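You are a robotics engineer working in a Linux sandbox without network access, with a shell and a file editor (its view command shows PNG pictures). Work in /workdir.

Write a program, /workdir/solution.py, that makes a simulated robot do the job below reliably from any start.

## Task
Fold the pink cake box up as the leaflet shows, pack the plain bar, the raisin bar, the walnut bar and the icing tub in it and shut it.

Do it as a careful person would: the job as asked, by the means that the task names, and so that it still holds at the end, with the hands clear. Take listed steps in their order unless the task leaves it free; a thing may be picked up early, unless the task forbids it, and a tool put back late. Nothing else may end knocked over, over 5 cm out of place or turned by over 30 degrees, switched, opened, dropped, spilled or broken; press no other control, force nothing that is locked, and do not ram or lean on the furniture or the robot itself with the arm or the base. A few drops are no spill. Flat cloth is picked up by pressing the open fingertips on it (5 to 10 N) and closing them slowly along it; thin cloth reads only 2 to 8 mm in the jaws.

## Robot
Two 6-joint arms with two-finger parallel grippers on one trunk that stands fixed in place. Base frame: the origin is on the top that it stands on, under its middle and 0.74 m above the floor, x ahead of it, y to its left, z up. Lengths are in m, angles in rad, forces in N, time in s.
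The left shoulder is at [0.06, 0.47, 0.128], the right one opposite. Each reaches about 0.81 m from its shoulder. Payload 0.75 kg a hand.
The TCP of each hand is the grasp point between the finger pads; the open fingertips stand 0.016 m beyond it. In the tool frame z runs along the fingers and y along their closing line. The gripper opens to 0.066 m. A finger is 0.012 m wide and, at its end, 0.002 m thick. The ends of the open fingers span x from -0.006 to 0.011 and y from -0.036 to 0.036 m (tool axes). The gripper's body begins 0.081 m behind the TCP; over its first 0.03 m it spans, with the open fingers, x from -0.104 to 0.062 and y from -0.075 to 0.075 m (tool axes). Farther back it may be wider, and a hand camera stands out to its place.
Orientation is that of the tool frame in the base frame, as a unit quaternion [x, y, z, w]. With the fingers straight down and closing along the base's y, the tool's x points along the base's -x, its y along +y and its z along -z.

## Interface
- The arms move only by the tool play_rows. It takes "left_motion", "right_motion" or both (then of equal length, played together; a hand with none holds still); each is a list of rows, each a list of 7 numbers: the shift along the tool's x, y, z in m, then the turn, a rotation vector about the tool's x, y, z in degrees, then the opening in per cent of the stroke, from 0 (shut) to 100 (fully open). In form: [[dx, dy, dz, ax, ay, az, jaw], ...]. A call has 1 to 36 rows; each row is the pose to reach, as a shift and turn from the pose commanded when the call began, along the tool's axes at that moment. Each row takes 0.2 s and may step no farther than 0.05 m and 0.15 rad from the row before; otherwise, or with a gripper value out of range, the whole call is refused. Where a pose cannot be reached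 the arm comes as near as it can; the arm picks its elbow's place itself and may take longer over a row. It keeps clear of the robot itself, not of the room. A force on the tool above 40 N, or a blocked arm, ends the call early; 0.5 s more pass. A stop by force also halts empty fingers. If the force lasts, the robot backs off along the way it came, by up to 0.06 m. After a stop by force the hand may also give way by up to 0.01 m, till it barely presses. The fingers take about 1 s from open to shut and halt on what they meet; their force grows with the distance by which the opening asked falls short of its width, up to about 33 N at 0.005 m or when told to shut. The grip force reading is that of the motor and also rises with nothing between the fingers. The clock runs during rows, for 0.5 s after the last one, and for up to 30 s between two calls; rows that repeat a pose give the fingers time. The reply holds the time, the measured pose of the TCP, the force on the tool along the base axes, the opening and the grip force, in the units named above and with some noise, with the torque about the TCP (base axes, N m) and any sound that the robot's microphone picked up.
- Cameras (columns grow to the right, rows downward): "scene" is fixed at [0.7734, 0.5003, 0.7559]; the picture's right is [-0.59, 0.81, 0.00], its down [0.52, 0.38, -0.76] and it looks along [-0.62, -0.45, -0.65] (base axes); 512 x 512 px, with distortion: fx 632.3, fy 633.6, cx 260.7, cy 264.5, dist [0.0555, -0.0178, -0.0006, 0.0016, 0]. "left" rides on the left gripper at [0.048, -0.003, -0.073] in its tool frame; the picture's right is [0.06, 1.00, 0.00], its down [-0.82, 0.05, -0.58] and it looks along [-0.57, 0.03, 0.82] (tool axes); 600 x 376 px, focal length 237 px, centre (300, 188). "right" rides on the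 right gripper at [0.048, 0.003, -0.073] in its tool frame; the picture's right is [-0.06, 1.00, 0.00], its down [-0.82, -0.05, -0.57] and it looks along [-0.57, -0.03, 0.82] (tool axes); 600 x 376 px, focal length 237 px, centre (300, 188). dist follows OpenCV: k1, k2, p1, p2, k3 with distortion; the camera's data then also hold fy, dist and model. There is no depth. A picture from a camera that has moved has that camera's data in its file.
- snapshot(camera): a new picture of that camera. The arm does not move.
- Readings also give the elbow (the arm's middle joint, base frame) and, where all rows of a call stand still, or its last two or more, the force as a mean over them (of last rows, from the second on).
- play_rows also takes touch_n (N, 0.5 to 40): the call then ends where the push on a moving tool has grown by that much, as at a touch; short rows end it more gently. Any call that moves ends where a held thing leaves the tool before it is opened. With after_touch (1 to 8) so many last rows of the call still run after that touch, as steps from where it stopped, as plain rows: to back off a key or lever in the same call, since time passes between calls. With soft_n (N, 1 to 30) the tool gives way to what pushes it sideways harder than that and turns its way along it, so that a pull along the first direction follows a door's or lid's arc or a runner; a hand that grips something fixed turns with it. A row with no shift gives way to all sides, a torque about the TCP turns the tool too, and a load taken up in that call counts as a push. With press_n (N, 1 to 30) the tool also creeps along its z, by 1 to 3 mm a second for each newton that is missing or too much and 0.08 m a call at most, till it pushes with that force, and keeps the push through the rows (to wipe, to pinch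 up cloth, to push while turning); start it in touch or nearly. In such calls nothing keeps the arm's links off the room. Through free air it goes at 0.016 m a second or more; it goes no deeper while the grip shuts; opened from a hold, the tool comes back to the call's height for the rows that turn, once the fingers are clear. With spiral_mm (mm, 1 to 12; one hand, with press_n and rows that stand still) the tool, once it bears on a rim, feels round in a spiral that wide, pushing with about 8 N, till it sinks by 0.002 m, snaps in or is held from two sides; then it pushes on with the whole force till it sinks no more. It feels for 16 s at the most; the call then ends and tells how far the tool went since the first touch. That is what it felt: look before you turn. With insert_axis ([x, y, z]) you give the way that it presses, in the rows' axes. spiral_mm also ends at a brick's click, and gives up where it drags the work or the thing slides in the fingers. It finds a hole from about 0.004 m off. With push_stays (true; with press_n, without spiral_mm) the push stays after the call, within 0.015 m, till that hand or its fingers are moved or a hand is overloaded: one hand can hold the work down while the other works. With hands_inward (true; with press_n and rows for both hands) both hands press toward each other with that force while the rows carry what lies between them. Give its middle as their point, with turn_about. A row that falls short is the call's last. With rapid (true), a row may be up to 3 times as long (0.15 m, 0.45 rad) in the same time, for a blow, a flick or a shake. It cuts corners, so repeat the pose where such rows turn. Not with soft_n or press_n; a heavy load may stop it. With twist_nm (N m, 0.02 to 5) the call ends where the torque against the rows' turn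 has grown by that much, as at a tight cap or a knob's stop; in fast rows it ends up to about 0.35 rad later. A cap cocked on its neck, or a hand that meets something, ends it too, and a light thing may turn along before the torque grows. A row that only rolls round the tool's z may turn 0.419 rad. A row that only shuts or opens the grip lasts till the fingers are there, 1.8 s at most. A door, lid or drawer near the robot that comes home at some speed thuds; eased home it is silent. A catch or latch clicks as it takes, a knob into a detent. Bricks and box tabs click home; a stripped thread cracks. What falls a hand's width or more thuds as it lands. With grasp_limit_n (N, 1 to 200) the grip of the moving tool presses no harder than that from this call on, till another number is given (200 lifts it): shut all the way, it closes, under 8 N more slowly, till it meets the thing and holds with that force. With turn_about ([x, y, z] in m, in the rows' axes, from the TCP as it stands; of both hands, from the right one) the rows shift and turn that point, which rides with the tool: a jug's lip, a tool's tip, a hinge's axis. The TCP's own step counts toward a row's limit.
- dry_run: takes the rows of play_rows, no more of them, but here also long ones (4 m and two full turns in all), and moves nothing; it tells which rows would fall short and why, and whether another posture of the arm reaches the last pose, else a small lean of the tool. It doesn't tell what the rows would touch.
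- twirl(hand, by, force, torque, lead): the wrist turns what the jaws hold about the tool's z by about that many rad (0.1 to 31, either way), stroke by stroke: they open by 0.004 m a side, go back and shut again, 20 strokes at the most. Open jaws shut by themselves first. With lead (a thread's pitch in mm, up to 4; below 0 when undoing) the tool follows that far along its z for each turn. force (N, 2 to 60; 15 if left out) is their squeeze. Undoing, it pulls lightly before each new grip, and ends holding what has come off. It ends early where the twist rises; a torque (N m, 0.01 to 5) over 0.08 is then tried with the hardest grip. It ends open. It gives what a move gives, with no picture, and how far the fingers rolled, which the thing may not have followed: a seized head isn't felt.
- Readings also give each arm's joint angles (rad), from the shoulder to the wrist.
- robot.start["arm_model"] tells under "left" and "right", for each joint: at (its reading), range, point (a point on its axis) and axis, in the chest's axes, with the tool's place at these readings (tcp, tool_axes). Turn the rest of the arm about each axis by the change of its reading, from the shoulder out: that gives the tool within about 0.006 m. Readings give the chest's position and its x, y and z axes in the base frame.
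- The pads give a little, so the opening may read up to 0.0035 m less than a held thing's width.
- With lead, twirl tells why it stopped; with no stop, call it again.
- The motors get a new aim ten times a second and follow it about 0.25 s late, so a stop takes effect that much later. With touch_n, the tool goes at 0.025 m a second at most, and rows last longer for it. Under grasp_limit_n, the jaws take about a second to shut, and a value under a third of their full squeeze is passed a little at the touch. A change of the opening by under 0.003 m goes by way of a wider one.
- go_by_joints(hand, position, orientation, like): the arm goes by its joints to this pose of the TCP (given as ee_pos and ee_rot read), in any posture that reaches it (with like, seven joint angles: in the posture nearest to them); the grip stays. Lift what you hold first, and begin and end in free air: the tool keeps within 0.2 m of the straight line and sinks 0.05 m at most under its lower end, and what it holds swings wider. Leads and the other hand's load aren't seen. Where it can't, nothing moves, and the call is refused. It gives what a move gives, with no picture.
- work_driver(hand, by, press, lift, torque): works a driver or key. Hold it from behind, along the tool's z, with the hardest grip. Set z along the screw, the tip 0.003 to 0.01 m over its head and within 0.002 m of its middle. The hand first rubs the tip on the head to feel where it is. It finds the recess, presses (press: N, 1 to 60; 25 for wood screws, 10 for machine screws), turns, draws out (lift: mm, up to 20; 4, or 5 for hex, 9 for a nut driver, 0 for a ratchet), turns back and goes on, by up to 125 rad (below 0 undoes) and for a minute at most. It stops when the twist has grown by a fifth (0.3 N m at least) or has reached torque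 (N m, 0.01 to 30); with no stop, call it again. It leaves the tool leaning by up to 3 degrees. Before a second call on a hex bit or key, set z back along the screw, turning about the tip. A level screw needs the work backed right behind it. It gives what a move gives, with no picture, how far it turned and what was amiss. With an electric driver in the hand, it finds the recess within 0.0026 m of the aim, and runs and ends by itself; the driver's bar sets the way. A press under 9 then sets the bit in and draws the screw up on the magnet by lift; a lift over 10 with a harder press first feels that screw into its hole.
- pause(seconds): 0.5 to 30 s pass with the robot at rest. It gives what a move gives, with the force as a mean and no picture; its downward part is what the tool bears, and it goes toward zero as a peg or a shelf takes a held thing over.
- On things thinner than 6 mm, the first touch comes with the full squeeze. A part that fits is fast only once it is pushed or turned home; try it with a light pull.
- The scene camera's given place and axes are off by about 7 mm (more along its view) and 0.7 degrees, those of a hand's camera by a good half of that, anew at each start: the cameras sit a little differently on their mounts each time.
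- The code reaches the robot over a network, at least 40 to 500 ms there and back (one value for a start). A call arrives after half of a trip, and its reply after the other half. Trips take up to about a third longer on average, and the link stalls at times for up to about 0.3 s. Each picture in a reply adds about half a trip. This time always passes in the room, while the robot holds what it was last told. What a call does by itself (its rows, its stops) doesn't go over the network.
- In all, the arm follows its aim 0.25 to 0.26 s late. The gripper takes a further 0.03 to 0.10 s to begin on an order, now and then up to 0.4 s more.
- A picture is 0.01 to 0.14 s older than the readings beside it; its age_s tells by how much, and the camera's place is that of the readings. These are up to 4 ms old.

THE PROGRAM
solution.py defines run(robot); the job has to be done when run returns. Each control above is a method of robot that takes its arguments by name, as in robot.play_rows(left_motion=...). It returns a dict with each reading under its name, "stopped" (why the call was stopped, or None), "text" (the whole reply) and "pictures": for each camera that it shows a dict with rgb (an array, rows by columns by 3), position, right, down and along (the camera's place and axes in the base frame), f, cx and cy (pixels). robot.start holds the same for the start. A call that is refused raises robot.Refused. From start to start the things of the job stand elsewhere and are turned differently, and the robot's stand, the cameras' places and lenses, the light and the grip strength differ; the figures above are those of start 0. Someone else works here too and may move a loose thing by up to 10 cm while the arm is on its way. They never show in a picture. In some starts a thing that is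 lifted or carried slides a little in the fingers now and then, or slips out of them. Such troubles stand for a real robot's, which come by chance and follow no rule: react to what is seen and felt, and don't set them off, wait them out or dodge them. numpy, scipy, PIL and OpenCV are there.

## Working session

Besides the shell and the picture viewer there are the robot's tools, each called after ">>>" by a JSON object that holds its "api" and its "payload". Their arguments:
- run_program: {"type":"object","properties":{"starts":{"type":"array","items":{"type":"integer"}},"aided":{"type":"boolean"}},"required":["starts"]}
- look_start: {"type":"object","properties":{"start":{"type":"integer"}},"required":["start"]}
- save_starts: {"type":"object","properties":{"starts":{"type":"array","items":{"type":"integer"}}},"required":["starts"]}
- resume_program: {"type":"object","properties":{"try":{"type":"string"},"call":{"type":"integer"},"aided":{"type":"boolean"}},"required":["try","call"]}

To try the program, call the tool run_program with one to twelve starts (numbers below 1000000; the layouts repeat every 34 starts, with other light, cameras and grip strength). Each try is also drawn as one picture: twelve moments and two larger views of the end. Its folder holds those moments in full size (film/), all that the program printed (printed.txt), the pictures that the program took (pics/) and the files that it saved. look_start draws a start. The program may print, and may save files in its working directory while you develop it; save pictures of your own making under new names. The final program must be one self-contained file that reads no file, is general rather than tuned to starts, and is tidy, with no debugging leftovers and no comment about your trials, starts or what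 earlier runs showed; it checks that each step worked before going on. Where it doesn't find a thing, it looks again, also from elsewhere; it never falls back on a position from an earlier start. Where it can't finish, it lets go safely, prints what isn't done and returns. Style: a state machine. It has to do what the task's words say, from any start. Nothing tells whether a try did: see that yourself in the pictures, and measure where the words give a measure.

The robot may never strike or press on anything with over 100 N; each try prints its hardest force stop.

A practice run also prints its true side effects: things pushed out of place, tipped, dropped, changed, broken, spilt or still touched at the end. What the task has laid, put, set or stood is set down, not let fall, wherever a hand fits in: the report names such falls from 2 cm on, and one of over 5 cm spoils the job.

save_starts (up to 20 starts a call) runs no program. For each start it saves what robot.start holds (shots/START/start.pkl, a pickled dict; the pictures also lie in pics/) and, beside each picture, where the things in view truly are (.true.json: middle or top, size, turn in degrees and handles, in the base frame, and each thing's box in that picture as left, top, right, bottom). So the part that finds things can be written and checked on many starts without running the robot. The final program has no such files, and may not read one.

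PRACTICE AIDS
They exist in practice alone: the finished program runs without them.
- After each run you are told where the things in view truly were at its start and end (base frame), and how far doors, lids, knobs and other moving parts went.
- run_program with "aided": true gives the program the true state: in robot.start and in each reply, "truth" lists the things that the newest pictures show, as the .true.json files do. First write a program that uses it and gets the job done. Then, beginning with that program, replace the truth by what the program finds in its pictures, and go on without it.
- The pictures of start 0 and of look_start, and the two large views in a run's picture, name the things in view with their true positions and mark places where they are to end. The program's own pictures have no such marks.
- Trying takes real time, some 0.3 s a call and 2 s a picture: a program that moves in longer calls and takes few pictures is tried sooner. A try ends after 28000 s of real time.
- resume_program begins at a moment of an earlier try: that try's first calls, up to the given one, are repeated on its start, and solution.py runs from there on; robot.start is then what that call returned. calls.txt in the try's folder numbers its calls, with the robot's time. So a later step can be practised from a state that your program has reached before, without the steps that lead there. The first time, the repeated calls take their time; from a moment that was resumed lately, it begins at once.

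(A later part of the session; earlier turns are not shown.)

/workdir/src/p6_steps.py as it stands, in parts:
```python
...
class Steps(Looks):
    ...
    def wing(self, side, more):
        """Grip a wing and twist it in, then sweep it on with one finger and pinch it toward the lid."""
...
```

>>> {"api": "run_program", "payload": {"starts": [0,2,3,5,7,8,10,14,19,23,24,29], "aided": true}}

```text
start 0: the program ran to its end; ended at 1311 s after 572 calls; force stops 0; side effects: none; picture: runs/046_start0/film.png
truly, at the start (base frame, m): pink cake box middle [0.171, -0.036, 0.001], turned 120.0 degrees; plain bar middle [0.255, 0.303, 0.02], turned 97.0 degrees; pink cake box inside top [0.168, -0.038, 0.002], turned 120.0 degrees; raisin bar middle [0.183, 0.31, 0.02], turned 89.0 degrees; walnut bar middle [0.112, 0.293, 0.02], turned 98.0 degrees; icing tub middle [0.042, 0.294, 0.021], turned 94.0 degrees; pink cake box left inner wall middle [0.264, -0.197, 0.001], turned to 0.0 degrees (shut 90.0, open 0.0); small cutting board middle [0.15, 0.301, 0.005], turned 94.0 degrees; pink cake box left wall top middle [0.249, -0.171, 0.001], turned to 0.0 degrees (shut 90.0, open 0.0); pink cake box left outer wall middle [0.233, -0.144, 0.001], turned to 0.0 degrees (shut 90.0, open 0.0); pink cake box left back ear middle [0.155, -0.185, 0.001], turned to 0.0 degrees (shut 90.0, open 0.0); pink cake box left front ear middle [0.308, -0.097, 0.001], turned to -0.0 degrees (shut 90.0, open 0.0)
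truly, at the end (base frame, m): small cutting board middle [0.15, 0.301, 0.005], turned 94.0 degrees
truly, parts that move: pink cake box left inner wall turns from 90 (shut) to 0 (open) degrees: 0 at the start, 0 to 105.6 on the way, 91.5 at the end; pink cake box left wall top turns from 90 (shut) to 0 (open) degrees: 0 at the start, 0 to 103.5 on the way, 87.8 at the end; pink cake box left outer wall turns from 90 (shut) to 0 (open) degrees: 0 at the start, -0.1 to 90.5 on the way, 89.5 at the end; pink cake box left back ear turns from 90 (shut) to 0 (open) degrees: 0 at the start, -49.9 to 153 on the way, 89.5 at the end; pink cake box left front ear turns from 90 (shut) to 0 (open) degrees: -0 at the start, -24.1 to 157.9 on the way, 89.5 at the end; pink cake box back wall turns from 90 (shut) to 0 (open) degrees: -0 at the start, -1.1 to 156.7 on the way, 86.8 at the end; pink cake box left lid wing turns from 90 (shut) to 0 (open) degrees: 0 at the start, -0.7 to 156.7 on the way, 88.9 at the end; pink cake box front wall turns from 90 (shut) to 0 (open) degrees: 0 at the start, -0.9 to 147.7 on the way, 87.5 at the end
END done {'pack the raisin bar': 2} t=1311 real 2491s

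start 2: the program ran to its end; ended at 1280 s after 569 calls; force stops 0; side effects: none; picture: runs/046_start2/film.png
truly, at the start (base frame, m): pink cake box middle [0.237, -0.065, 0.001], turned 86.0 degrees; plain bar middle [0.228, 0.25, 0.02], turned 87.0 degrees; pink cake box inside top [0.233, -0.064, 0.002], turned 86.0 degrees; raisin bar middle [0.158, 0.269, 0.02], turned 79.0 degrees; walnut bar middle [0.085, 0.265, 0.02], turned 88.0 degrees; icing tub middle [0.017, 0.277, 0.021], turned 84.0 degrees; pink cake box left inner wall middle [0.223, -0.25, 0.001], turned to 0.0 degrees (shut 90.0, open 0.0); small cutting board middle [0.124, 0.266, 0.005], turned 84.0 degrees; pink cake box left front ear middle [0.316, -0.191, 0.001], turned to -0.0 degrees (shut 90.0, open 0.0); pink cake box left wall top middle [0.226, -0.219, 0.001], turned to 0.0 degrees (shut 90.0, open 0.0); pink cake box left outer wall middle [0.228, -0.189, 0.001], turned to 0.0 degrees (shut 90.0, open 0.0); pink cake box right inner wall middle [0.252, 0.121, 0.001], turned to 0.0 degrees (shut 90.0, open 0.0); pink cake box right wall top middle [0.249, 0.09, 0.001], turned to 0.0 degrees (shut 90.0, open 0.0); pink cake box left back ear middle [0.14, -0.178, 0.001], turned to 0.0 degrees (shut 90.0, open 0.0); pink cake box right outer wall middle [0.247, 0.06, 0.001], turned to 0.0 degrees (shut 90.0, open 0.0); pink cake box right front ear middle [0.334, 0.049, 0.001], turned to -0.0 degrees (shut 90.0, open 0.0)
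truly, at the end (base frame, m): 
truly, parts that move: pink cake box left inner wall turns from 90 (shut) to 0 (open) degrees: 0 at the start, 0 to 106.7 on the way, 91.4 at the end; pink cake box left front ear turns from 90 (shut) to 0 (open) degrees: -0 at the start, -26.7 to 154.1 on the way, 89.5 at the end; pink cake box left wall top turns from 90 (shut) to 0 (open) degrees: 0 at the start, 0 to 103.3 on the way, 87.9 at the end; pink cake box left outer wall turns from 90 (shut) to 0 (open) degrees: 0 at the start, -0.1 to 90.5 on the way, 89.5 at the end; pink cake box right inner wall turns from 90 (shut) to 0 (open) degrees: 0 at the start, 0 to 105 on the way, 91.5 at the end; pink cake box right wall top turns from 90 (shut) to 0 (open) degrees: 0 at the start, 0 to 102 on the way, 87.8 at the end; pink cake box left back ear turns from 90 (shut) to 0 (open) degrees: 0 at the start, -49.8 to 147 on the way, 89.5 at the end; pink cake box right outer wall turns from 90 (shut) to 0 (open) degrees: 0 at the start, -0.1 to 90.4 on the way, 89.5 at the end
END done {} t=1280 real 2288s

start 3: the program ran to its end; ended at 1587 s after 654 calls; force stops 2, the hardest at 43 N; side effects: none; picture: runs/046_start3/film.png
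truly, at the start (base frame, m): pink cake box middle [0.204, -0.044, 0.001], turned 71.0 degrees; plain bar middle [0.258, 0.271, 0.02], turned 85.0 degrees; pink cake box inside top [0.2, -0.043, 0.002], turned 71.0 degrees; raisin bar middle [0.188, 0.294, 0.02], turned 77.0 degrees; walnut bar middle [0.115, 0.292, 0.02], turned 86.0 degrees; icing tub middle [0.048, 0.307, 0.021], turned 82.0 degrees; small cutting board middle [0.155, 0.292, 0.005], turned 82.0 degrees; pink cake box right inner wall middle [0.264, 0.131, 0.001], turned to 0.0 degrees (shut 90.0, open 0.0); pink cake box left front ear middle [0.248, -0.187, 0.001], turned to -0.0 degrees (shut 90.0, open 0.0); pink cake box right wall top middle [0.255, 0.102, 0.001], turned to 0.0 degrees (shut 90.0, open 0.0); pink cake box left inner wall middle [0.144, -0.22, 0.001], turned to 0.0 degrees (shut 90.0, open 0.0); pink cake box right outer wall middle [0.245, 0.073, 0.001], turned to 0.0 degrees (shut 90.0, open 0.0); pink cake box left wall top middle [0.154, -0.191, 0.001], turned to 0.0 degrees (shut 90.0, open 0.0); pink cake box right back ear middle [0.16, 0.098, 0.001], turned to 0.0 degrees (shut 90.0, open 0.0); pink cake box left outer wall middle [0.164, -0.162, 0.001], turned to 0.0 degrees (shut 90.0, open 0.0); pink cake box right front ear middle [0.326, 0.041, 0.001], turned to -0.0 degrees (shut 90.0, open 0.0)
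truly, at the end (base frame, m): small cutting board middle [0.155, 0.292, 0.005], turned 82.0 degrees
truly, parts that move: pink cake box right inner wall turns from 90 (shut) to 0 (open) degrees: 0 at the start, 0 to 105.8 on the way, 91.5 at the end; pink cake box left front ear turns from 90 (shut) to 0 (open) degrees: -0 at the start, -25.1 to 155.3 on the way, 89.5 at the end; pink cake box right wall top turns from 90 (shut) to 0 (open) degrees: 0 at the start, 0 to 97.2 on the way, 87.7 at the end; pink cake box left inner wall turns from 90 (shut) to 0 (open) degrees: 0 at the start, -0.1 to 104 on the way, 90.1 at the end; pink cake box right outer wall turns from 90 (shut) to 0 (open) degrees: 0 at the start, -0.1 to 90.4 on the way, 89.5 at the end; pink cake box left wall top turns from 90 (shut) to 0 (open) degrees: 0 at the start, 0 to 93.1 on the way, 89.2 at the end; pink cake box right back ear turns from 90 (shut) to 0 (open) degrees: 0 at the start, -54.9 to 151.3 on the way, 89.5 at the end; pink cake box left outer wall turns from 90 (shut) to 0 (open) degrees: 0 at the start, -0.5 to 91.3 on the way, 89.5 at the end
END done {'line the box up for the back wall': 2, 'fold the back wall': 2, 'line the box up for the front wall': 2, 'fold the right ears': 2} t=1587 real 2788s

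start 5: the program ran to its end; ended at 1737 s after 681 calls; force stops 3, the hardest at 51 N; side effects: none; picture: runs/046_start5/film.png
truly, at the start (base frame, m): pink cake box middle [0.189, -0.084, 0.001], turned 108.0 degrees; plain bar middle [0.208, 0.3, 0.02], turned 93.0 degrees; pink cake box inside top [0.185, -0.086, 0.002], turned 108.0 degrees; raisin bar middle [0.136, 0.312, 0.02], turned 85.0 degrees; walnut bar middle [0.064, 0.3, 0.02], turned 94.0 degrees; icing tub middle [-0.005, 0.306, 0.021], turned 90.0 degrees; pink cake box left inner wall middle [0.246, -0.261, 0.001], turned to 0.0 degrees (shut 90.0, open 0.0); pink cake box left wall top middle [0.237, -0.232, 0.001], turned to 0.0 degrees (shut 90.0, open 0.0); pink cake box left front ear middle [0.31, -0.172, 0.001], turned to -0.0 degrees (shut 90.0, open 0.0); pink cake box left outer wall middle [0.227, -0.203, 0.001], turned to 0.0 degrees (shut 90.0, open 0.0); small cutting board middle [0.103, 0.305, 0.005], turned 90.0 degrees; pink cake box left back ear middle [0.142, -0.226, 0.001], turned to 0.0 degrees (shut 90.0, open 0.0)
truly, at the end (base frame, m): 
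truly, parts that move: pink cake box left inner wall turns from 90 (shut) to 0 (open) degrees: 0 at the start, -0.1 to 107 on the way, 89.7 at the end; pink cake box left wall top turns from 90 (shut) to 0 (open) degrees: 0 at the start, 0 to 102.9 on the way, 89.6 at the end; pink cake box left front ear turns from 90 (shut) to 0 (open) degrees: -0 at the start, -27.7 to 156.5 on the way, 89.5 at the end; pink cake box left outer wall turns from 90 (shut) to 0 (open) degrees: 0 at the start, -0.2 to 90.5 on the way, 89.5 at the end; pink cake box left back ear turns from 90 (shut) to 0 (open) degrees: 0 at the start, -50 to 152.8 on the way, 89.5 at the end; pink cake box back wall turns from 90 (shut) to 0 (open) degrees: -0 at the start, -1.3 to 156.4 on the way, 88.1 at the end; pink cake box front wall turns from 90 (shut) to 0 (open) degrees: 0 at the start, -1 to 149.2 on the way, 87 at the end; pink cake box left lid wing turns from 90 (shut) to 0 (open) degrees: 0 at the start, -0.3 to 157.3 on the way, 91.8 at the end
END done {'find the blank': 2, 'survey the blank': 2, 'fold the right ears': 2, 'pack the walnut bar': 4} t=1736 real 2940s

start 7: the program ran to its end; ended at 1301 s after 581 calls; force stops 0; side effects: none; picture: runs/046_start7/film.png
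truly, at the start (base frame, m): pink cake box middle [0.229, -0.129, 0.001], turned 77.0 degrees; plain bar middle [0.249, 0.244, 0.02], turned 80.0 degrees; pink cake box inside top [0.225, -0.128, 0.002], turned 77.0 degrees; raisin bar middle [0.182, 0.272, 0.02], turned 72.0 degrees; walnut bar middle [0.109, 0.276, 0.02], turned 81.0 degrees; icing tub middle [0.043, 0.297, 0.021], turned 77.0 degrees; pink cake box right wall top middle [0.264, 0.023, 0.001], turned to 0.0 degrees (shut 90.0, open 0.0); pink cake box right outer wall middle [0.257, -0.007, 0.001], turned to 0.0 degrees (shut 90.0, open 0.0); pink cake box right inner wall middle [0.271, 0.052, 0.001], turned to 0.0 degrees (shut 90.0, open 0.0); pink cake box right front ear middle [0.342, -0.031, 0.001], turned to -0.0 degrees (shut 90.0, open 0.0); pink cake box right back ear middle [0.17, 0.009, 0.001], turned to 0.0 degrees (shut 90.0, open 0.0); pink cake box front wall middle [0.316, -0.149, 0.001], turned to 0.0 degrees (shut 90.0, open 0.0); pink cake box back wall middle [0.141, -0.108, 0.001], turned to -0.0 degrees (shut 90.0, open 0.0); pink cake box right lid wing middle [0.078, 0.018, 0.001], turned to 0.0 degrees (shut 90.0, open 0.0); pink cake box lid middle [0.055, -0.088, 0.001], turned to 0.0 degrees (shut 90.0, open 0.0); pink cake box left outer wall middle [0.201, -0.25, 0.001], turned to 0.0 degrees (shut 90.0, open 0.0)
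truly, at the end (base frame, m): 
truly, parts that move: pink cake box right wall top turns from 90 (shut) to 0 (open) degrees: 0 at the start, 0 to 101 on the way, 88.5 at the end; pink cake box right outer wall turns from 90 (shut) to 0 (open) degrees: 0 at the start, -0.1 to 90.4 on the way, 89.5 at the end; pink cake box right inner wall turns from 90 (shut) to 0 (open) degrees: 0 at the start, 0 to 104.9 on the way, 90.8 at the end; pink cake box right front ear turns from 90 (shut) to 0 (open) degrees: -0 at the start, -28.7 to 155.2 on the way, 89.5 at the end; pink cake box right back ear turns from 90 (shut) to 0 (open) degrees: 0 at the start, -33.7 to 151.4 on the way, 89.5 at the end; pink cake box front wall turns from 90 (shut) to 0 (open) degrees: 0 at the start, -0.9 to 150.3 on the way, 88.3 at the end; pink cake box back wall turns from 90 (shut) to 0 (open) degrees: -0 at the start, -1.2 to 157.7 on the way, 87.4 at the end; pink cake box right lid wing turns from 90 (shut) to 0 (open) degrees: 0 at the start, -35.3 to 156.7 on the way, 91 at the end
END done {'line the box up for the back wall': 2, 'line the box up for the front wall': 2} t=1301 real 2326s

start 8: the program ran to its end; ended at 1374 s after 657 calls; force stops 3, the hardest at 43 N; side effects: none; picture: runs/046_start8/film.png
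truly, at the start (base frame, m): pink cake box middle [0.171, -0.114, 0.001], turned 82.0 degrees; plain bar middle [0.224, 0.305, 0.02], turned 108.0 degrees; pink cake box inside top [0.167, -0.114, 0.002], turned 82.0 degrees; raisin bar middle [0.151, 0.297, 0.02], turned 100.0 degrees; walnut bar middle [0.085, 0.266, 0.02], turned 109.0 degrees; icing tub middle [0.017, 0.252, 0.021], turned 105.0 degrees; pink cake box right front ear middle [0.275, -0.008, 0.001], turned to -0.0 degrees (shut 90.0, open 0.0); pink cake box right outer wall middle [0.189, 0.009, 0.001], turned to 0.0 degrees (shut 90.0, open 0.0); pink cake box right wall top middle [0.193, 0.039, 0.001], turned to 0.0 degrees (shut 90.0, open 0.0); pink cake box right inner wall middle [0.197, 0.069, 0.001], turned to 0.0 degrees (shut 90.0, open 0.0); pink cake box front wall middle [0.259, -0.127, 0.001], turned to 0.0 degrees (shut 90.0, open 0.0); pink cake box right back ear middle [0.101, 0.018, 0.001], turned to 0.0 degrees (shut 90.0, open 0.0); pink cake box back wall middle [0.082, -0.101, 0.001], turned to -0.0 degrees (shut 90.0, open 0.0); pink cake box left front ear middle [0.241, -0.246, 0.001], turned to -0.0 degrees (shut 90.0, open 0.0); pink cake box left outer wall middle [0.153, -0.237, 0.001], turned to 0.0 degrees (shut 90.0, open 0.0); pink cake box right lid wing middle [0.008, 0.019, 0.001], turned to 0.0 degrees (shut 90.0, open 0.0)
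truly, at the end (base frame, m): pink cake box middle [0.243, -0.109, 0.001], turned 79.0 degrees; plain bar middle [0.224, 0.305, 0.02], turned 108.0 degrees; pink cake box inside top [0.239, -0.109, 0.002], turned 79.0 degrees; raisin bar middle [0.151, 0.297, 0.02], turned 100.0 degrees; walnut bar middle [0.085, 0.266, 0.02], turned 109.0 degrees; icing tub middle [0.017, 0.252, 0.021], turned 105.0 degrees; pink cake box left inner wall middle [0.217, -0.243, 0.065], turned to 66.0 degrees (shut 90.0, open 0.0); pink cake box left wall top middle [0.215, -0.25, 0.036], turned to 6.1 degrees (shut 90.0, open 0.0)
truly, parts that move: pink cake box right front ear turns from 90 (shut) to 0 (open) degrees: -0 at the start, -26.4 to 153.1 on the way, 86.2 at the end; pink cake box right outer wall turns from 90 (shut) to 0 (open) degrees: 0 at the start, -0.1 to 25.8 on the way, 5.2 at the end; pink cake box right wall top turns from 90 (shut) to 0 (open) degrees: 0 at the start, 0 to 2.4 on the way, 0.6 at the end; pink cake box right inner wall turns from 90 (shut) to 0 (open) degrees: 0 at the start, 0 to 2.1 on the way, 0.3 at the end; pink cake box front wall turns from 90 (shut) to 0 (open) degrees: 0 at the start, -1.1 to 148.6 on the way, 86.1 at the end; pink cake box right back ear turns from 90 (shut) to 0 (open) degrees: 0 at the start, -47.4 to 172 on the way, 83.6 at the end; pink cake box back wall turns from 90 (shut) to 0 (open) degrees: -0 at the start, -1.4 to 157 on the way, 84.3 at the end; pink cake box left front ear turns from 90 (shut) to 0 (open) degrees: -0 at the start, -26.4 to 156 on the way, 89.7 at the end
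END side walls {'line the box up for the back wall': 2, 'roll the right wall': 6, 'stand the walls up': 3, 'line the box up for the side walls': 2} t=1374 real 2630s

start 10: the program ran to its end; ended at 1290 s after 540 calls; force stops 0; side effects: none; picture: runs/046_start10/film.png
truly, at the start (base frame, m): pink cake box middle [0.156, -0.143, 0.001], turned 97.0 degrees; plain bar middle [0.21, 0.226, 0.02], turned 71.0 degrees; pink cake box inside top [0.152, -0.144, 0.002], turned 97.0 degrees; raisin bar middle [0.148, 0.264, 0.02], turned 63.0 degrees; walnut bar middle [0.076, 0.28, 0.02], turned 72.0 degrees; icing tub middle [0.014, 0.31, 0.021], turned 68.0 degrees; pink cake box left front ear middle [0.257, -0.252, 0.001], turned to -0.0 degrees (shut 90.0, open 0.0); pink cake box left inner wall middle [0.177, -0.327, 0.001], turned to 0.0 degrees (shut 90.0, open 0.0); pink cake box left wall top middle [0.174, -0.297, 0.001], turned to 0.0 degrees (shut 90.0, open 0.0); pink cake box left outer wall middle [0.17, -0.267, 0.001], turned to 0.0 degrees (shut 90.0, open 0.0); pink cake box left back ear middle [0.082, -0.273, 0.001], turned to 0.0 degrees (shut 90.0, open 0.0); pink cake box front wall middle [0.244, -0.133, 0.001], turned to 0.0 degrees (shut 90.0, open 0.0); small cutting board middle [0.114, 0.27, 0.005], turned 68.0 degrees
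truly, at the end (base frame, m): 
truly, parts that move: pink cake box left front ear turns from 90 (shut) to 0 (open) degrees: -0 at the start, -23.6 to 154.6 on the way, 89.5 at the end; pink cake box left inner wall turns from 90 (shut) to 0 (open) degrees: 0 at the start, 0 to 105.7 on the way, 90.3 at the end; pink cake box left wall top turns from 90 (shut) to 0 (open) degrees: 0 at the start, 0 to 103.6 on the way, 88.9 at the end; pink cake box left outer wall turns from 90 (shut) to 0 (open) degrees: 0 at the start, -0.1 to 90.4 on the way, 89.5 at the end; pink cake box left back ear turns from 90 (shut) to 0 (open) degrees: 0 at the start, -55.9 to 150.4 on the way, 89.5 at the end; pink cake box front wall turns from 90 (shut) to 0 (open) degrees: 0 at the start, -0.9 to 147.6 on the way, 86.5 at the end; pink cake box back wall turns from 90 (shut) to 0 (open) degrees: -0 at the start, -1.1 to 158.9 on the way, 87.6 at the end; pink cake box right front ear turns from 90 (shut) to 0 (open) degrees: -0 at the start, -23.6 to 152.3 on the way, 89.5 at the end
END done {} t=1290 real 2482s

start 14: the program ran to its end; ended at 481 s after 173 calls; force stops 8, the hardest at 54 N; side effects: none; picture: runs/046_start14/film.png
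truly, at the start (base frame, m): pink cake box middle [0.195, -0.048, 0.001], turned 84.0 degrees; plain bar middle [0.266, 0.288, 0.02], turned 89.0 degrees; pink cake box inside top [0.191, -0.048, 0.002], turned 84.0 degrees; raisin bar middle [0.195, 0.304, 0.02], turned 81.0 degrees; walnut bar middle [0.122, 0.297, 0.02], turned 90.0 degrees; icing tub middle [0.054, 0.306, 0.021], turned 86.0 degrees; small cutting board middle [0.162, 0.299, 0.005], turned 86.0 degrees; pink cake box right inner wall middle [0.214, 0.137, 0.001], turned to 0.0 degrees (shut 90.0, open 0.0); pink cake box left front ear middle [0.271, -0.177, 0.001], turned to -0.0 degrees (shut 90.0, open 0.0); pink cake box left inner wall middle [0.176, -0.233, 0.001], turned to 0.0 degrees (shut 90.0, open 0.0); pink cake box right wall top middle [0.211, 0.106, 0.001], turned to 0.0 degrees (shut 90.0, open 0.0); pink cake box right front ear middle [0.295, 0.063, 0.001], turned to -0.0 degrees (shut 90.0, open 0.0); pink cake box left wall top middle [0.18, -0.203, 0.001], turned to 0.0 degrees (shut 90.0, open 0.0); pink cake box right outer wall middle [0.208, 0.076, 0.001], turned to 0.0 degrees (shut 90.0, open 0.0); pink cake box left outer wall middle [0.183, -0.172, 0.001], turned to 0.0 degrees (shut 90.0, open 0.0); pink cake box right back ear middle [0.12, 0.081, 0.001], turned to 0.0 degrees (shut 90.0, open 0.0)
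truly, at the end (base frame, m): pink cake box middle [0.204, -0.047, 0.001], turned 85.0 degrees; plain bar middle [0.266, 0.288, 0.02], turned 89.0 degrees; pink cake box inside top [0.2, -0.047, 0.002], turned 85.0 degrees; raisin bar middle [0.195, 0.304, 0.02], turned 81.0 degrees; walnut bar middle [0.122, 0.297, 0.02], turned 90.0 degrees; icing tub middle [0.054, 0.306, 0.021], turned 86.0 degrees; small cutting board middle [0.162, 0.299, 0.005], turned 86.0 degrees
truly, parts that move: pink cake box right inner wall turns from 90 (shut) to 0 (open) degrees: 0 at the start, 0 to 0 on the way, -0 at the end; pink cake box left front ear turns from 90 (shut) to 0 (open) degrees: -0 at the start, -0 to -0 on the way, -0 at the end; pink cake box left inner wall turns from 90 (shut) to 0 (open) degrees: 0 at the start, 0 to 0 on the way, -0 at the end; pink cake box right wall top turns from 90 (shut) to 0 (open) degrees: 0 at the start, 0 to 1.6 on the way, 1.3 at the end; pink cake box right front ear turns from 90 (shut) to 0 (open) degrees: -0 at the start, -0 to -0 on the way, 0 at the end; pink cake box left wall top turns from 90 (shut) to 0 (open) degrees: 0 at the start, 0 to 1.3 on the way, 1.2 at the end; pink cake box right outer wall turns from 90 (shut) to 0 (open) degrees: 0 at the start, -0.1 to 0 on the way, -0 at the end; pink cake box left outer wall turns from 90 (shut) to 0 (open) degrees: 0 at the start, -0.1 to 0 on the way, -0 at the end
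END back wall {'line the box up for the back wall': 8} t=480 real 736s

start 19: the program ran to its end; ended at 1475 s after 658 calls; force stops 5, the hardest at 49 N; side effects: none; picture: runs/046_start19/film.png
truly, at the start (base frame, m): pink cake box middle [0.138, -0.133, 0.001], turned 105.0 degrees; plain bar middle [0.237, 0.271, 0.02], turned 96.0 degrees; pink cake box inside top [0.134, -0.134, 0.002], turned 105.0 degrees; raisin bar middle [0.165, 0.279, 0.02], turned 88.0 degrees; walnut bar middle [0.093, 0.264, 0.02], turned 97.0 degrees; icing tub middle [0.024, 0.265, 0.021], turned 93.0 degrees; pink cake box left inner wall middle [0.186, -0.312, 0.001], turned to 0.0 degrees (shut 90.0, open 0.0); pink cake box left front ear middle [0.254, -0.226, 0.001], turned to -0.0 degrees (shut 90.0, open 0.0); pink cake box left wall top middle [0.178, -0.283, 0.001], turned to 0.0 degrees (shut 90.0, open 0.0); pink cake box left outer wall middle [0.17, -0.253, 0.001], turned to 0.0 degrees (shut 90.0, open 0.0); small cutting board middle [0.132, 0.271, 0.005], turned 93.0 degrees; pink cake box left back ear middle [0.084, -0.272, 0.001], turned to 0.0 degrees (shut 90.0, open 0.0); pink cake box front wall middle [0.224, -0.11, 0.001], turned to 0.0 degrees (shut 90.0, open 0.0)
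truly, at the end (base frame, m): 
truly, parts that move: pink cake box left inner wall turns from 90 (shut) to 0 (open) degrees: 0 at the start, 0 to 105.6 on the way, 90.4 at the end; pink cake box left front ear turns from 90 (shut) to 0 (open) degrees: -0 at the start, -27.8 to 153.4 on the way, 89.5 at the end; pink cake box left wall top turns from 90 (shut) to 0 (open) degrees: 0 at the start, 0 to 101.4 on the way, 88.9 at the end; pink cake box left outer wall turns from 90 (shut) to 0 (open) degrees: 0 at the start, -0.1 to 90.5 on the way, 89.5 at the end; pink cake box left back ear turns from 90 (shut) to 0 (open) degrees: 0 at the start, -55.3 to 151.9 on the way, 89.5 at the end; pink cake box front wall turns from 90 (shut) to 0 (open) degrees: 0 at the start, -0.8 to 150.2 on the way, 87.7 at the end; pink cake box back wall turns from 90 (shut) to 0 (open) degrees: -0 at the start, -1.1 to 158.2 on the way, 86.7 at the end; pink cake box right front ear turns from 90 (shut) to 0 (open) degrees: -0 at the start, -27.8 to 153.7 on the way, 89.5 at the end
END done {'line the box up for the back wall': 6, 'pack the walnut bar': 2} t=1474 real 2723s

start 23: the program ran to its end; ended at 1239 s after 554 calls; force stops 0; side effects: none; picture: runs/046_start23/film.png
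truly, at the start (base frame, m): pink cake box middle [0.247, -0.073, 0.001], turned 104.0 degrees; plain bar middle [0.248, 0.256, 0.02], turned 82.0 degrees; pink cake box inside top [0.243, -0.074, 0.002], turned 104.0 degrees; raisin bar middle [0.179, 0.281, 0.02], turned 74.0 degrees; walnut bar middle [0.106, 0.283, 0.02], turned 83.0 degrees; icing tub middle [0.04, 0.301, 0.021], turned 79.0 degrees; pink cake box right front ear middle [0.303, 0.065, 0.001], turned to -0.0 degrees (shut 90.0, open 0.0); pink cake box front wall middle [0.333, -0.051, 0.001], turned to 0.0 degrees (shut 90.0, open 0.0); pink cake box right outer wall middle [0.216, 0.048, 0.001], turned to 0.0 degrees (shut 90.0, open 0.0); pink cake box right wall top middle [0.209, 0.078, 0.001], turned to 0.0 degrees (shut 90.0, open 0.0); pink cake box right inner wall middle [0.202, 0.107, 0.001], turned to 0.0 degrees (shut 90.0, open 0.0); pink cake box right back ear middle [0.132, 0.023, 0.001], turned to 0.0 degrees (shut 90.0, open 0.0); pink cake box back wall middle [0.16, -0.095, 0.001], turned to -0.0 degrees (shut 90.0, open 0.0); pink cake box left front ear middle [0.361, -0.169, 0.001], turned to -0.0 degrees (shut 90.0, open 0.0); pink cake box left outer wall middle [0.277, -0.194, 0.001], turned to 0.0 degrees (shut 90.0, open 0.0); pink cake box left wall top middle [0.284, -0.224, 0.001], turned to 0.0 degrees (shut 90.0, open 0.0)
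truly, at the end (base frame, m): 
truly, parts that move: pink cake box right front ear turns from 90 (shut) to 0 (open) degrees: -0 at the start, -27.7 to 154.4 on the way, 89.5 at the end; pink cake box front wall turns from 90 (shut) to 0 (open) degrees: 0 at the start, -0.7 to 149.1 on the way, 87.3 at the end; pink cake box right outer wall turns from 90 (shut) to 0 (open) degrees: 0 at the start, -0.1 to 90.4 on the way, 89.5 at the end; pink cake box right wall top turns from 90 (shut) to 0 (open) degrees: 0 at the start, 0 to 102.4 on the way, 90.6 at the end; pink cake box right inner wall turns from 90 (shut) to 0 (open) degrees: 0 at the start, 0 to 104.1 on the way, 88.7 at the end; pink cake box right back ear turns from 90 (shut) to 0 (open) degrees: 0 at the start, -56.8 to 151.6 on the way, 89.5 at the end; pink cake box back wall turns from 90 (shut) to 0 (open) degrees: -0 at the start, -1.1 to 156.8 on the way, 88.4 at the end; pink cake box left front ear turns from 90 (shut) to 0 (open) degrees: -0 at the start, -27.7 to 155.8 on the way, 89.5 at the end
END done {'fold the right ears': 2} t=1239 real 2404s

start 24: the program ran to its end; ended at 1741 s after 663 calls; force stops 5, the hardest at 61 N; side effects: none; picture: runs/046_start24/film.png
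truly, at the start (base frame, m): pink cake box middle [0.177, -0.124, 0.001], turned 91.0 degrees; plain bar middle [0.229, 0.284, 0.02], turned 103.0 degrees; raisin bar middle [0.156, 0.283, 0.02], turned 95.0 degrees; walnut bar middle [0.087, 0.258, 0.02], turned 104.0 degrees; icing tub middle [0.018, 0.25, 0.021], turned 100.0 degrees; pink cake box right front ear middle [0.262, -0.002, 0.001], turned to -0.0 degrees (shut 90.0, open 0.0); pink cake box right outer wall middle [0.174, 0.001, 0.001], turned to 0.0 degrees (shut 90.0, open 0.0); pink cake box front wall middle [0.266, -0.122, 0.001], turned to 0.0 degrees (shut 90.0, open 0.0); pink cake box right wall top middle [0.174, 0.031, 0.001], turned to 0.0 degrees (shut 90.0, open 0.0); pink cake box right inner wall middle [0.173, 0.062, 0.001], turned to 0.0 degrees (shut 90.0, open 0.0); pink cake box back wall middle [0.087, -0.126, 0.001], turned to -0.0 degrees (shut 90.0, open 0.0); pink cake box left front ear middle [0.267, -0.242, 0.001], turned to -0.0 degrees (shut 90.0, open 0.0); pink cake box left outer wall middle [0.179, -0.248, 0.001], turned to 0.0 degrees (shut 90.0, open 0.0); pink cake box left wall top middle [0.18, -0.279, 0.001], turned to 0.0 degrees (shut 90.0, open 0.0); pink cake box left back ear middle [0.091, -0.246, 0.001], turned to 0.0 degrees (shut 90.0, open 0.0); small cutting board middle [0.125, 0.27, 0.005], turned 100.0 degrees
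truly, at the end (base frame, m): 
truly, parts that move: pink cake box right front ear turns from 90 (shut) to 0 (open) degrees: -0 at the start, -27.7 to 155 on the way, 89.5 at the end; pink cake box right outer wall turns from 90 (shut) to 0 (open) degrees: 0 at the start, -0.1 to 90.4 on the way, 89.5 at the end; pink cake box front wall turns from 90 (shut) to 0 (open) degrees: 0 at the start, -0.7 to 149.4 on the way, 88.5 at the end; pink cake box right wall top turns from 90 (shut) to 0 (open) degrees: 0 at the start, 0 to 101 on the way, 88.9 at the end; pink cake box right inner wall turns from 90 (shut) to 0 (open) degrees: 0 at the start, 0 to 105.6 on the way, 90.4 at the end; pink cake box back wall turns from 90 (shut) to 0 (open) degrees: -0 at the start, -1 to 158 on the way, 87.5 at the end; pink cake box left front ear turns from 90 (shut) to 0 (open) degrees: -0 at the start, -27.7 to 155.2 on the way, 89.5 at the end; pink cake box left outer wall turns from 90 (shut) to 0 (open) degrees: 0 at the start, -0.1 to 90.5 on the way, 89.5 at the end
END done {'line the box up for the back wall': 7, 'line the box up for the front wall': 2} t=1740 real 2941s

start 29: the program ran to its end; ended at 1412 s after 589 calls; force stops 3, the hardest at 43 N; side effects: none; picture: runs/046_start29/film.png
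truly, at the start (base frame, m): pink cake box middle [0.231, -0.125, 0.001], turned 67.0 degrees; plain bar middle [0.229, 0.218, 0.02], turned 67.0 degrees; pink cake box inside top [0.227, -0.123, 0.002], turned 67.0 degrees; raisin bar middle [0.17, 0.261, 0.02], turned 59.0 degrees; walnut bar middle [0.1, 0.282, 0.02], turned 68.0 degrees; icing tub middle [0.041, 0.317, 0.021], turned 64.0 degrees; pink cake box right wall top middle [0.293, 0.018, 0.001], turned to 0.0 degrees (shut 90.0, open 0.0); pink cake box right outer wall middle [0.28, -0.011, 0.001], turned to 0.0 degrees (shut 90.0, open 0.0); pink cake box right inner wall middle [0.305, 0.046, 0.001], turned to 0.0 degrees (shut 90.0, open 0.0); pink cake box right back ear middle [0.198, 0.021, 0.001], turned to 0.0 degrees (shut 90.0, open 0.0); pink cake box right front ear middle [0.36, -0.049, 0.001], turned to -0.0 degrees (shut 90.0, open 0.0); pink cake box back wall middle [0.149, -0.089, 0.001], turned to -0.0 degrees (shut 90.0, open 0.0); pink cake box right lid wing middle [0.109, 0.047, 0.001], turned to 0.0 degrees (shut 90.0, open 0.0); pink cake box front wall middle [0.313, -0.16, 0.001], turned to 0.0 degrees (shut 90.0, open 0.0); pink cake box lid middle [0.068, -0.054, 0.001], turned to 0.0 degrees (shut 90.0, open 0.0); small cutting board middle [0.138, 0.269, 0.005], turned 64.0 degrees
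truly, at the end (base frame, m): pink cake box middle [0.23, -0.003, 0.001], turned 86.0 degrees; plain bar middle [0.229, 0.218, 0.02], turned 67.0 degrees; pink cake box inside top [0.227, -0.003, 0.002], turned 86.0 degrees; raisin bar middle [0.17, 0.261, 0.02], turned 59.0 degrees; walnut bar middle [0.1, 0.282, 0.02], turned 68.0 degrees; icing tub middle [0.041, 0.317, 0.021], turned 64.0 degrees
truly, parts that move: pink cake box right wall top turns from 90 (shut) to 0 (open) degrees: 0 at the start, 0 to 103.4 on the way, 89.3 at the end; pink cake box right outer wall turns from 90 (shut) to 0 (open) degrees: 0 at the start, -0.1 to 90.4 on the way, 89.5 at the end; pink cake box right inner wall turns from 90 (shut) to 0 (open) degrees: 0 at the start, 0 to 105.7 on the way, 90.4 at the end; pink cake box right back ear turns from 90 (shut) to 0 (open) degrees: 0 at the start, -61.7 to 148.6 on the way, 89.6 at the end; pink cake box right front ear turns from 90 (shut) to 0 (open) degrees: -0 at the start, -27.7 to 154.2 on the way, 89.5 at the end; pink cake box back wall turns from 90 (shut) to 0 (open) degrees: -0 at the start, -1.6 to 158.2 on the way, 91.3 at the end; pink cake box right lid wing turns from 90 (shut) to 0 (open) degrees: 0 at the start, -25.6 to 0.1 on the way, -10.3 at the end; pink cake box front wall turns from 90 (shut) to 0 (open) degrees: 0 at the start, -1.1 to 149.9 on the way, 88.6 at the end
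END wings {'line the box up for the back wall': 4, 'fold the back wall': 2, 'line the box up for the front wall': 2, 'slide the tray to the things': 3, 'fold the right wing': 5} t=1412 real 2503s
```

```bash
cd /workdir
for k in 14 19 24 29; do echo "--- $k"; awk '/== fold the back wall/{exit} {print}' runs/046_start$k/out.txt | grep -v "^survey\|^ *$\|Trying to" | cut -c1-170 | head -34; done
```

```text
--- 14
gauge [-4.4 -0.9  0.4] edge 349.5
MARK 37 surveyed
  STOP[45] stopped in row 5 (right hand): the force on the tool passed its limit at 47 N (the readings are from after the
== line the box up for the back wall 1 t=155 [54]  box[198. -50.  -5.] 
   seen [-0.8  0.6 -0.3] 
  STOP[62] stopped in row 6 (right hand): the force on the tool passed its limit at 44 N (the readings are from after the
== line the box up for the back wall 2 t=201 [71]  box[197. -46.  -5.] 
   seen [-0.4  0.4  0. ] 
  STOP[81] stopped in row 6 (right hand): the force on the tool passed its limit at 49 N (the readings are from after the
== line the box up for the back wall 3 t=251 [90]  box[201. -45.  -4.] 
   seen [-1.1 -0.2 -0.5] 
  STOP[96] stopped in row 6 (right hand): the force on the tool passed its limit at 54 N (the readings are from after the
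== line the box up for the back wall 4 t=294 [105]  box[201. -47.  -5.] 
   seen [-1.2 -0.   0.1] 
  STOP[114] stopped in row 6 (right hand): the force on the tool passed its limit at 48 N (the readings are from after the
== line the box up for the back wall 5 t=342 [123]  box[202. -48.  -4.] 
   seen [-0.3  0.3 -0.5] 
  STOP[132] stopped in row 6 (right hand): the force on the tool passed its limit at 45 N (the readings are from after the
== line the box up for the back wall 6 t=391 [141]  box[202. -46.  -4.] 
   seen [-0.9  0.5 -0.2] 
  STOP[147] stopped in row 6 (right hand): the force on the tool passed its limit at 51 N (the readings are from after the
== line the box up for the back wall 7 t=433 [156]  box[204. -47.  -4.] 
   seen [-0.7  0.4 -0.5] 
  STOP[164] stopped in row 5 (right hand): the force on the tool passed its limit at 50 N (the readings are from after the
== line the box up for the back wall 8 t=480 [173]  box[204. -47.  -5.] 
   seen [-0.2 -0.2  0.1] 
Giving up: could not line the box up for the back wall. Not done: back wall, front wall, ears, side walls, wings, packing, shutting.
MARK 173 end
--- 19
gauge [-4.8 -2.1 -0. ] edge 297.5
MARK 37 surveyed
  STOP[47] stopped in row 6 (right hand): the force on the tool passed its limit at 49 N (the readings are from after the
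== line the box up for the back wall 1 t=130 [56]  box[ 135. -133.   15.] 
   seen [ 0.6 -0.7 -0.3] 
  STOP[64] stopped in row 5 (right hand): the force on the tool passed its limit at 46 N (the readings are from after the
== line the box up for the back wall 2 t=171 [73]  box[ 135. -132.   14.] 
   seen [-0.5 -0.4  0.3] 
  STOP[80] stopped in row 6 (right hand): the force on the tool passed its limit at 44 N (the readings are from after the
== line the box up for the back wall 3 t=211 [89]  box[ 136. -129.   13.] 
   seen [ 0.1 -0.3  0.4] 
  STOP[97] stopped in row 6 (right hand): the force on the tool passed its limit at 46 N (the readings are from after the
== line the box up for the back wall 4 t=252 [106]  box[ 135. -130.   13.] 
   seen [ 0.3 -0.4  0.2] 
  STOP[116] stopped in row 5 (right hand): the force on the tool passed its limit at 47 N (the readings are from after the
== line the box up for the back wall 5 t=295 [125]  box[ 135. -130.   13.] 
   seen [ 0.3 -0.4  0.1] 
== line the box up for the back wall 6 t=346 [146]  box[250. -98.  24.] 
   seen [-0.5  0.3 -0.3] 
[150]   seesaw box[252. -97.  23.] tilt14 z15 
[150]     l tip[ 99.2 -69.7 -11.8] F[ 0.4 -1.3  1.4] w0
   glance [-0.  -0.9  0.1]
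[164]   held box[250. -90.  22.] be-=16 back=19 wing-=20 lid=4
[164]     r tip[-109.4  -62.3   35.6] F[ 2.8 -2.2 -4.9] w66
[164]     l tip[18.6  0.8  4.1] F[ 0.7  3.3 24.5] w0
[166]   gripped box[251. -90.  22.] be-=2 back=74 wing-=7
[166]     r tip[-83.5 -69.3  84. ] F[ 1.1 -1.2  0.7] w1
[166]     l tip[18.6  0.6  4.3] F[-0.8  2.5 26. ] w0
[173]   overbent box[253. -90.  24.] be-=-55 back=158 be+=-62 wing-=7 lid=-83
[173]     r tip[ -9.4 -70.7  50.2] F[-5.5 -4.5 27.2] w2
[173]     l tip[21.2  0.6  4.8] F[ 1.5  2.  26.8] w0
--- 24
gauge [-4.7  3.3  0.6] edge 298.5
MARK 37 surveyed
  STOP[44] stopped in row 5 (right hand): the force on the tool passed its limit at 52 N (the readings are from after the
== line the box up for the back wall 1 t=149 [53]  box[ 177. -122.    1.] 
   seen [ 1.1 -0.9 -0.3] 
  STOP[59] stopped in row 5 (right hand): the force on the tool passed its limit at 48 N (the readings are from after the
== line the box up for the back wall 2 t=192 [68]  box[ 179. -124.    0.] 
   seen [ 0.1 -0.2 -0.5] 
  STOP[74] stopped in row 5 (right hand): the force on the tool passed its limit at 50 N (the readings are from after the
== line the box up for the back wall 3 t=235 [83]  box[ 180. -126.   -2.] 
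   seen [ 0.3 -0.2  0.1] 
  STOP[90] stopped in row 5 (right hand): the force on the tool passed its limit at 61 N (the readings are from after the
== line the box up for the back wall 4 t=279 [99]  box[ 177. -124.   -1.] 
   seen [ 0.5 -1.3 -0.3] 
  STOP[107] stopped in row 4 (right hand): the force on the tool passed its limit at 47 N (the readings are from after the
== line the box up for the back wall 5 t=324 [116]  box[ 178. -123.   -1.] 
   seen [ 0.6 -0.8 -0.2] 
== line the box up for the back wall 6 t=383 [138]  box[ 237. -104.   18.] 
   seen [-0.1  0.8  0. ] 
== line the box up for the back wall 7 t=432 [156]  box[ 250. -103.   25.] 
   seen [-0.1  0.2 -0.7] 
[160]   seesaw box[ 252. -103.   24.] tilt16 z16 
[160]     l tip[ 98.7 -71.3 -13.1] F[ 1.  -0.   2.9] w0
   glance [0.9 1.7 0.4]
[174]   held box[ 252. -101.   22.] back=17 lid=3 wing-=29
[174]     r tip[-110.9  -61.9   35.8] F[-0.4 -2.8 -4.2] w66
[174]     l tip[18.6  5.3  5.4] F[-0.1  0.5 26. ] w0
[176]   gripped box[ 252. -101.   22.] back=72 lid=3 wing-=-4
[176]     r tip[-84.6 -70.8  83.1] F[ 3.9 -1.   0. ] w1
[176]     l tip[18.7  5.2  5.3] F[-0.1 -0.9 26.1] w0
[183]   overbent box[ 255. -100.   24.] back=158 be-=-54 lid=-83 be+=-61 wing-=4
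[183]     r tip[ -8.3 -72.5  49.9] F[-3.3 -3.1 26.3] w2
[183]     l tip[21.2  5.3  5.5] F[ 2.3  0.8 26.8] w0
--- 29
gauge [ 4.2  1.2 -0.4] edge 358.5
MARK 37 surveyed
  STOP[46] stopped in row 4 (right hand): the force on the tool passed its limit at 40 N (the readings are from after the
== line the box up for the back wall 1 t=129 [55]  box[ 233. -122.  -23.] 
   seen [-0.2  0.   0.6] 
  STOP[64] stopped in row 6 (right hand): the force on the tool passed its limit at 40 N (the readings are from after the
== line the box up for the back wall 2 t=168 [73]  box[ 235. -119.  -22.] 
   seen [ 0.1 -0.5  0.5] 
== line the box up for the back wall 3 t=220 [96]  box[ 297. -101.   27.] 
   seen [ 0.1 -0.   0.1] 
[102]   seesaw box[ 297. -101.   26.] tilt6 z7 
[102]     l tip[100.6 -74.9  -1.7] F[-0.1 -1.1  2.2] w0
   glance [-0.4  0.2  0.1]
[116]   held box[302. -88.  16.] back=12 be-=24
[116]     r tip[-110.2  -65.1   32.8] F[ 3.1 -7.7 -4.8] w66
[116]     l tip[14.1 -5.8  6.2] F[-0.7  7.  27.7] w0
[118]   gripped box[297. -90.  11.] tilt6 z7 back=82 front=6 lid=12 be-=11 wing-=-51
[118]     r tip[-83.9 -80.1  71.9] F[ 2.  -5.8 -6.9] w2
[118]     l tip[ 8.5 -6.9 10.4] F[-1.5  7.6 29.2] w0
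[120]   overbent box[324. -78.  22.] back=121 lid=-46 be-=-2 wing-=-72
[120]     r tip[ -8.  -90.9  51.4] F[ -8.3 -10.9   8.8] w2
[120]     l tip[38.7 -3.1  6.3] F[ 4.5  8.8 28.9] w0
  STOP[121] stopped in row 11 (left hand): the force on the tool passed its limit at 43 N (the readings are from after the
```

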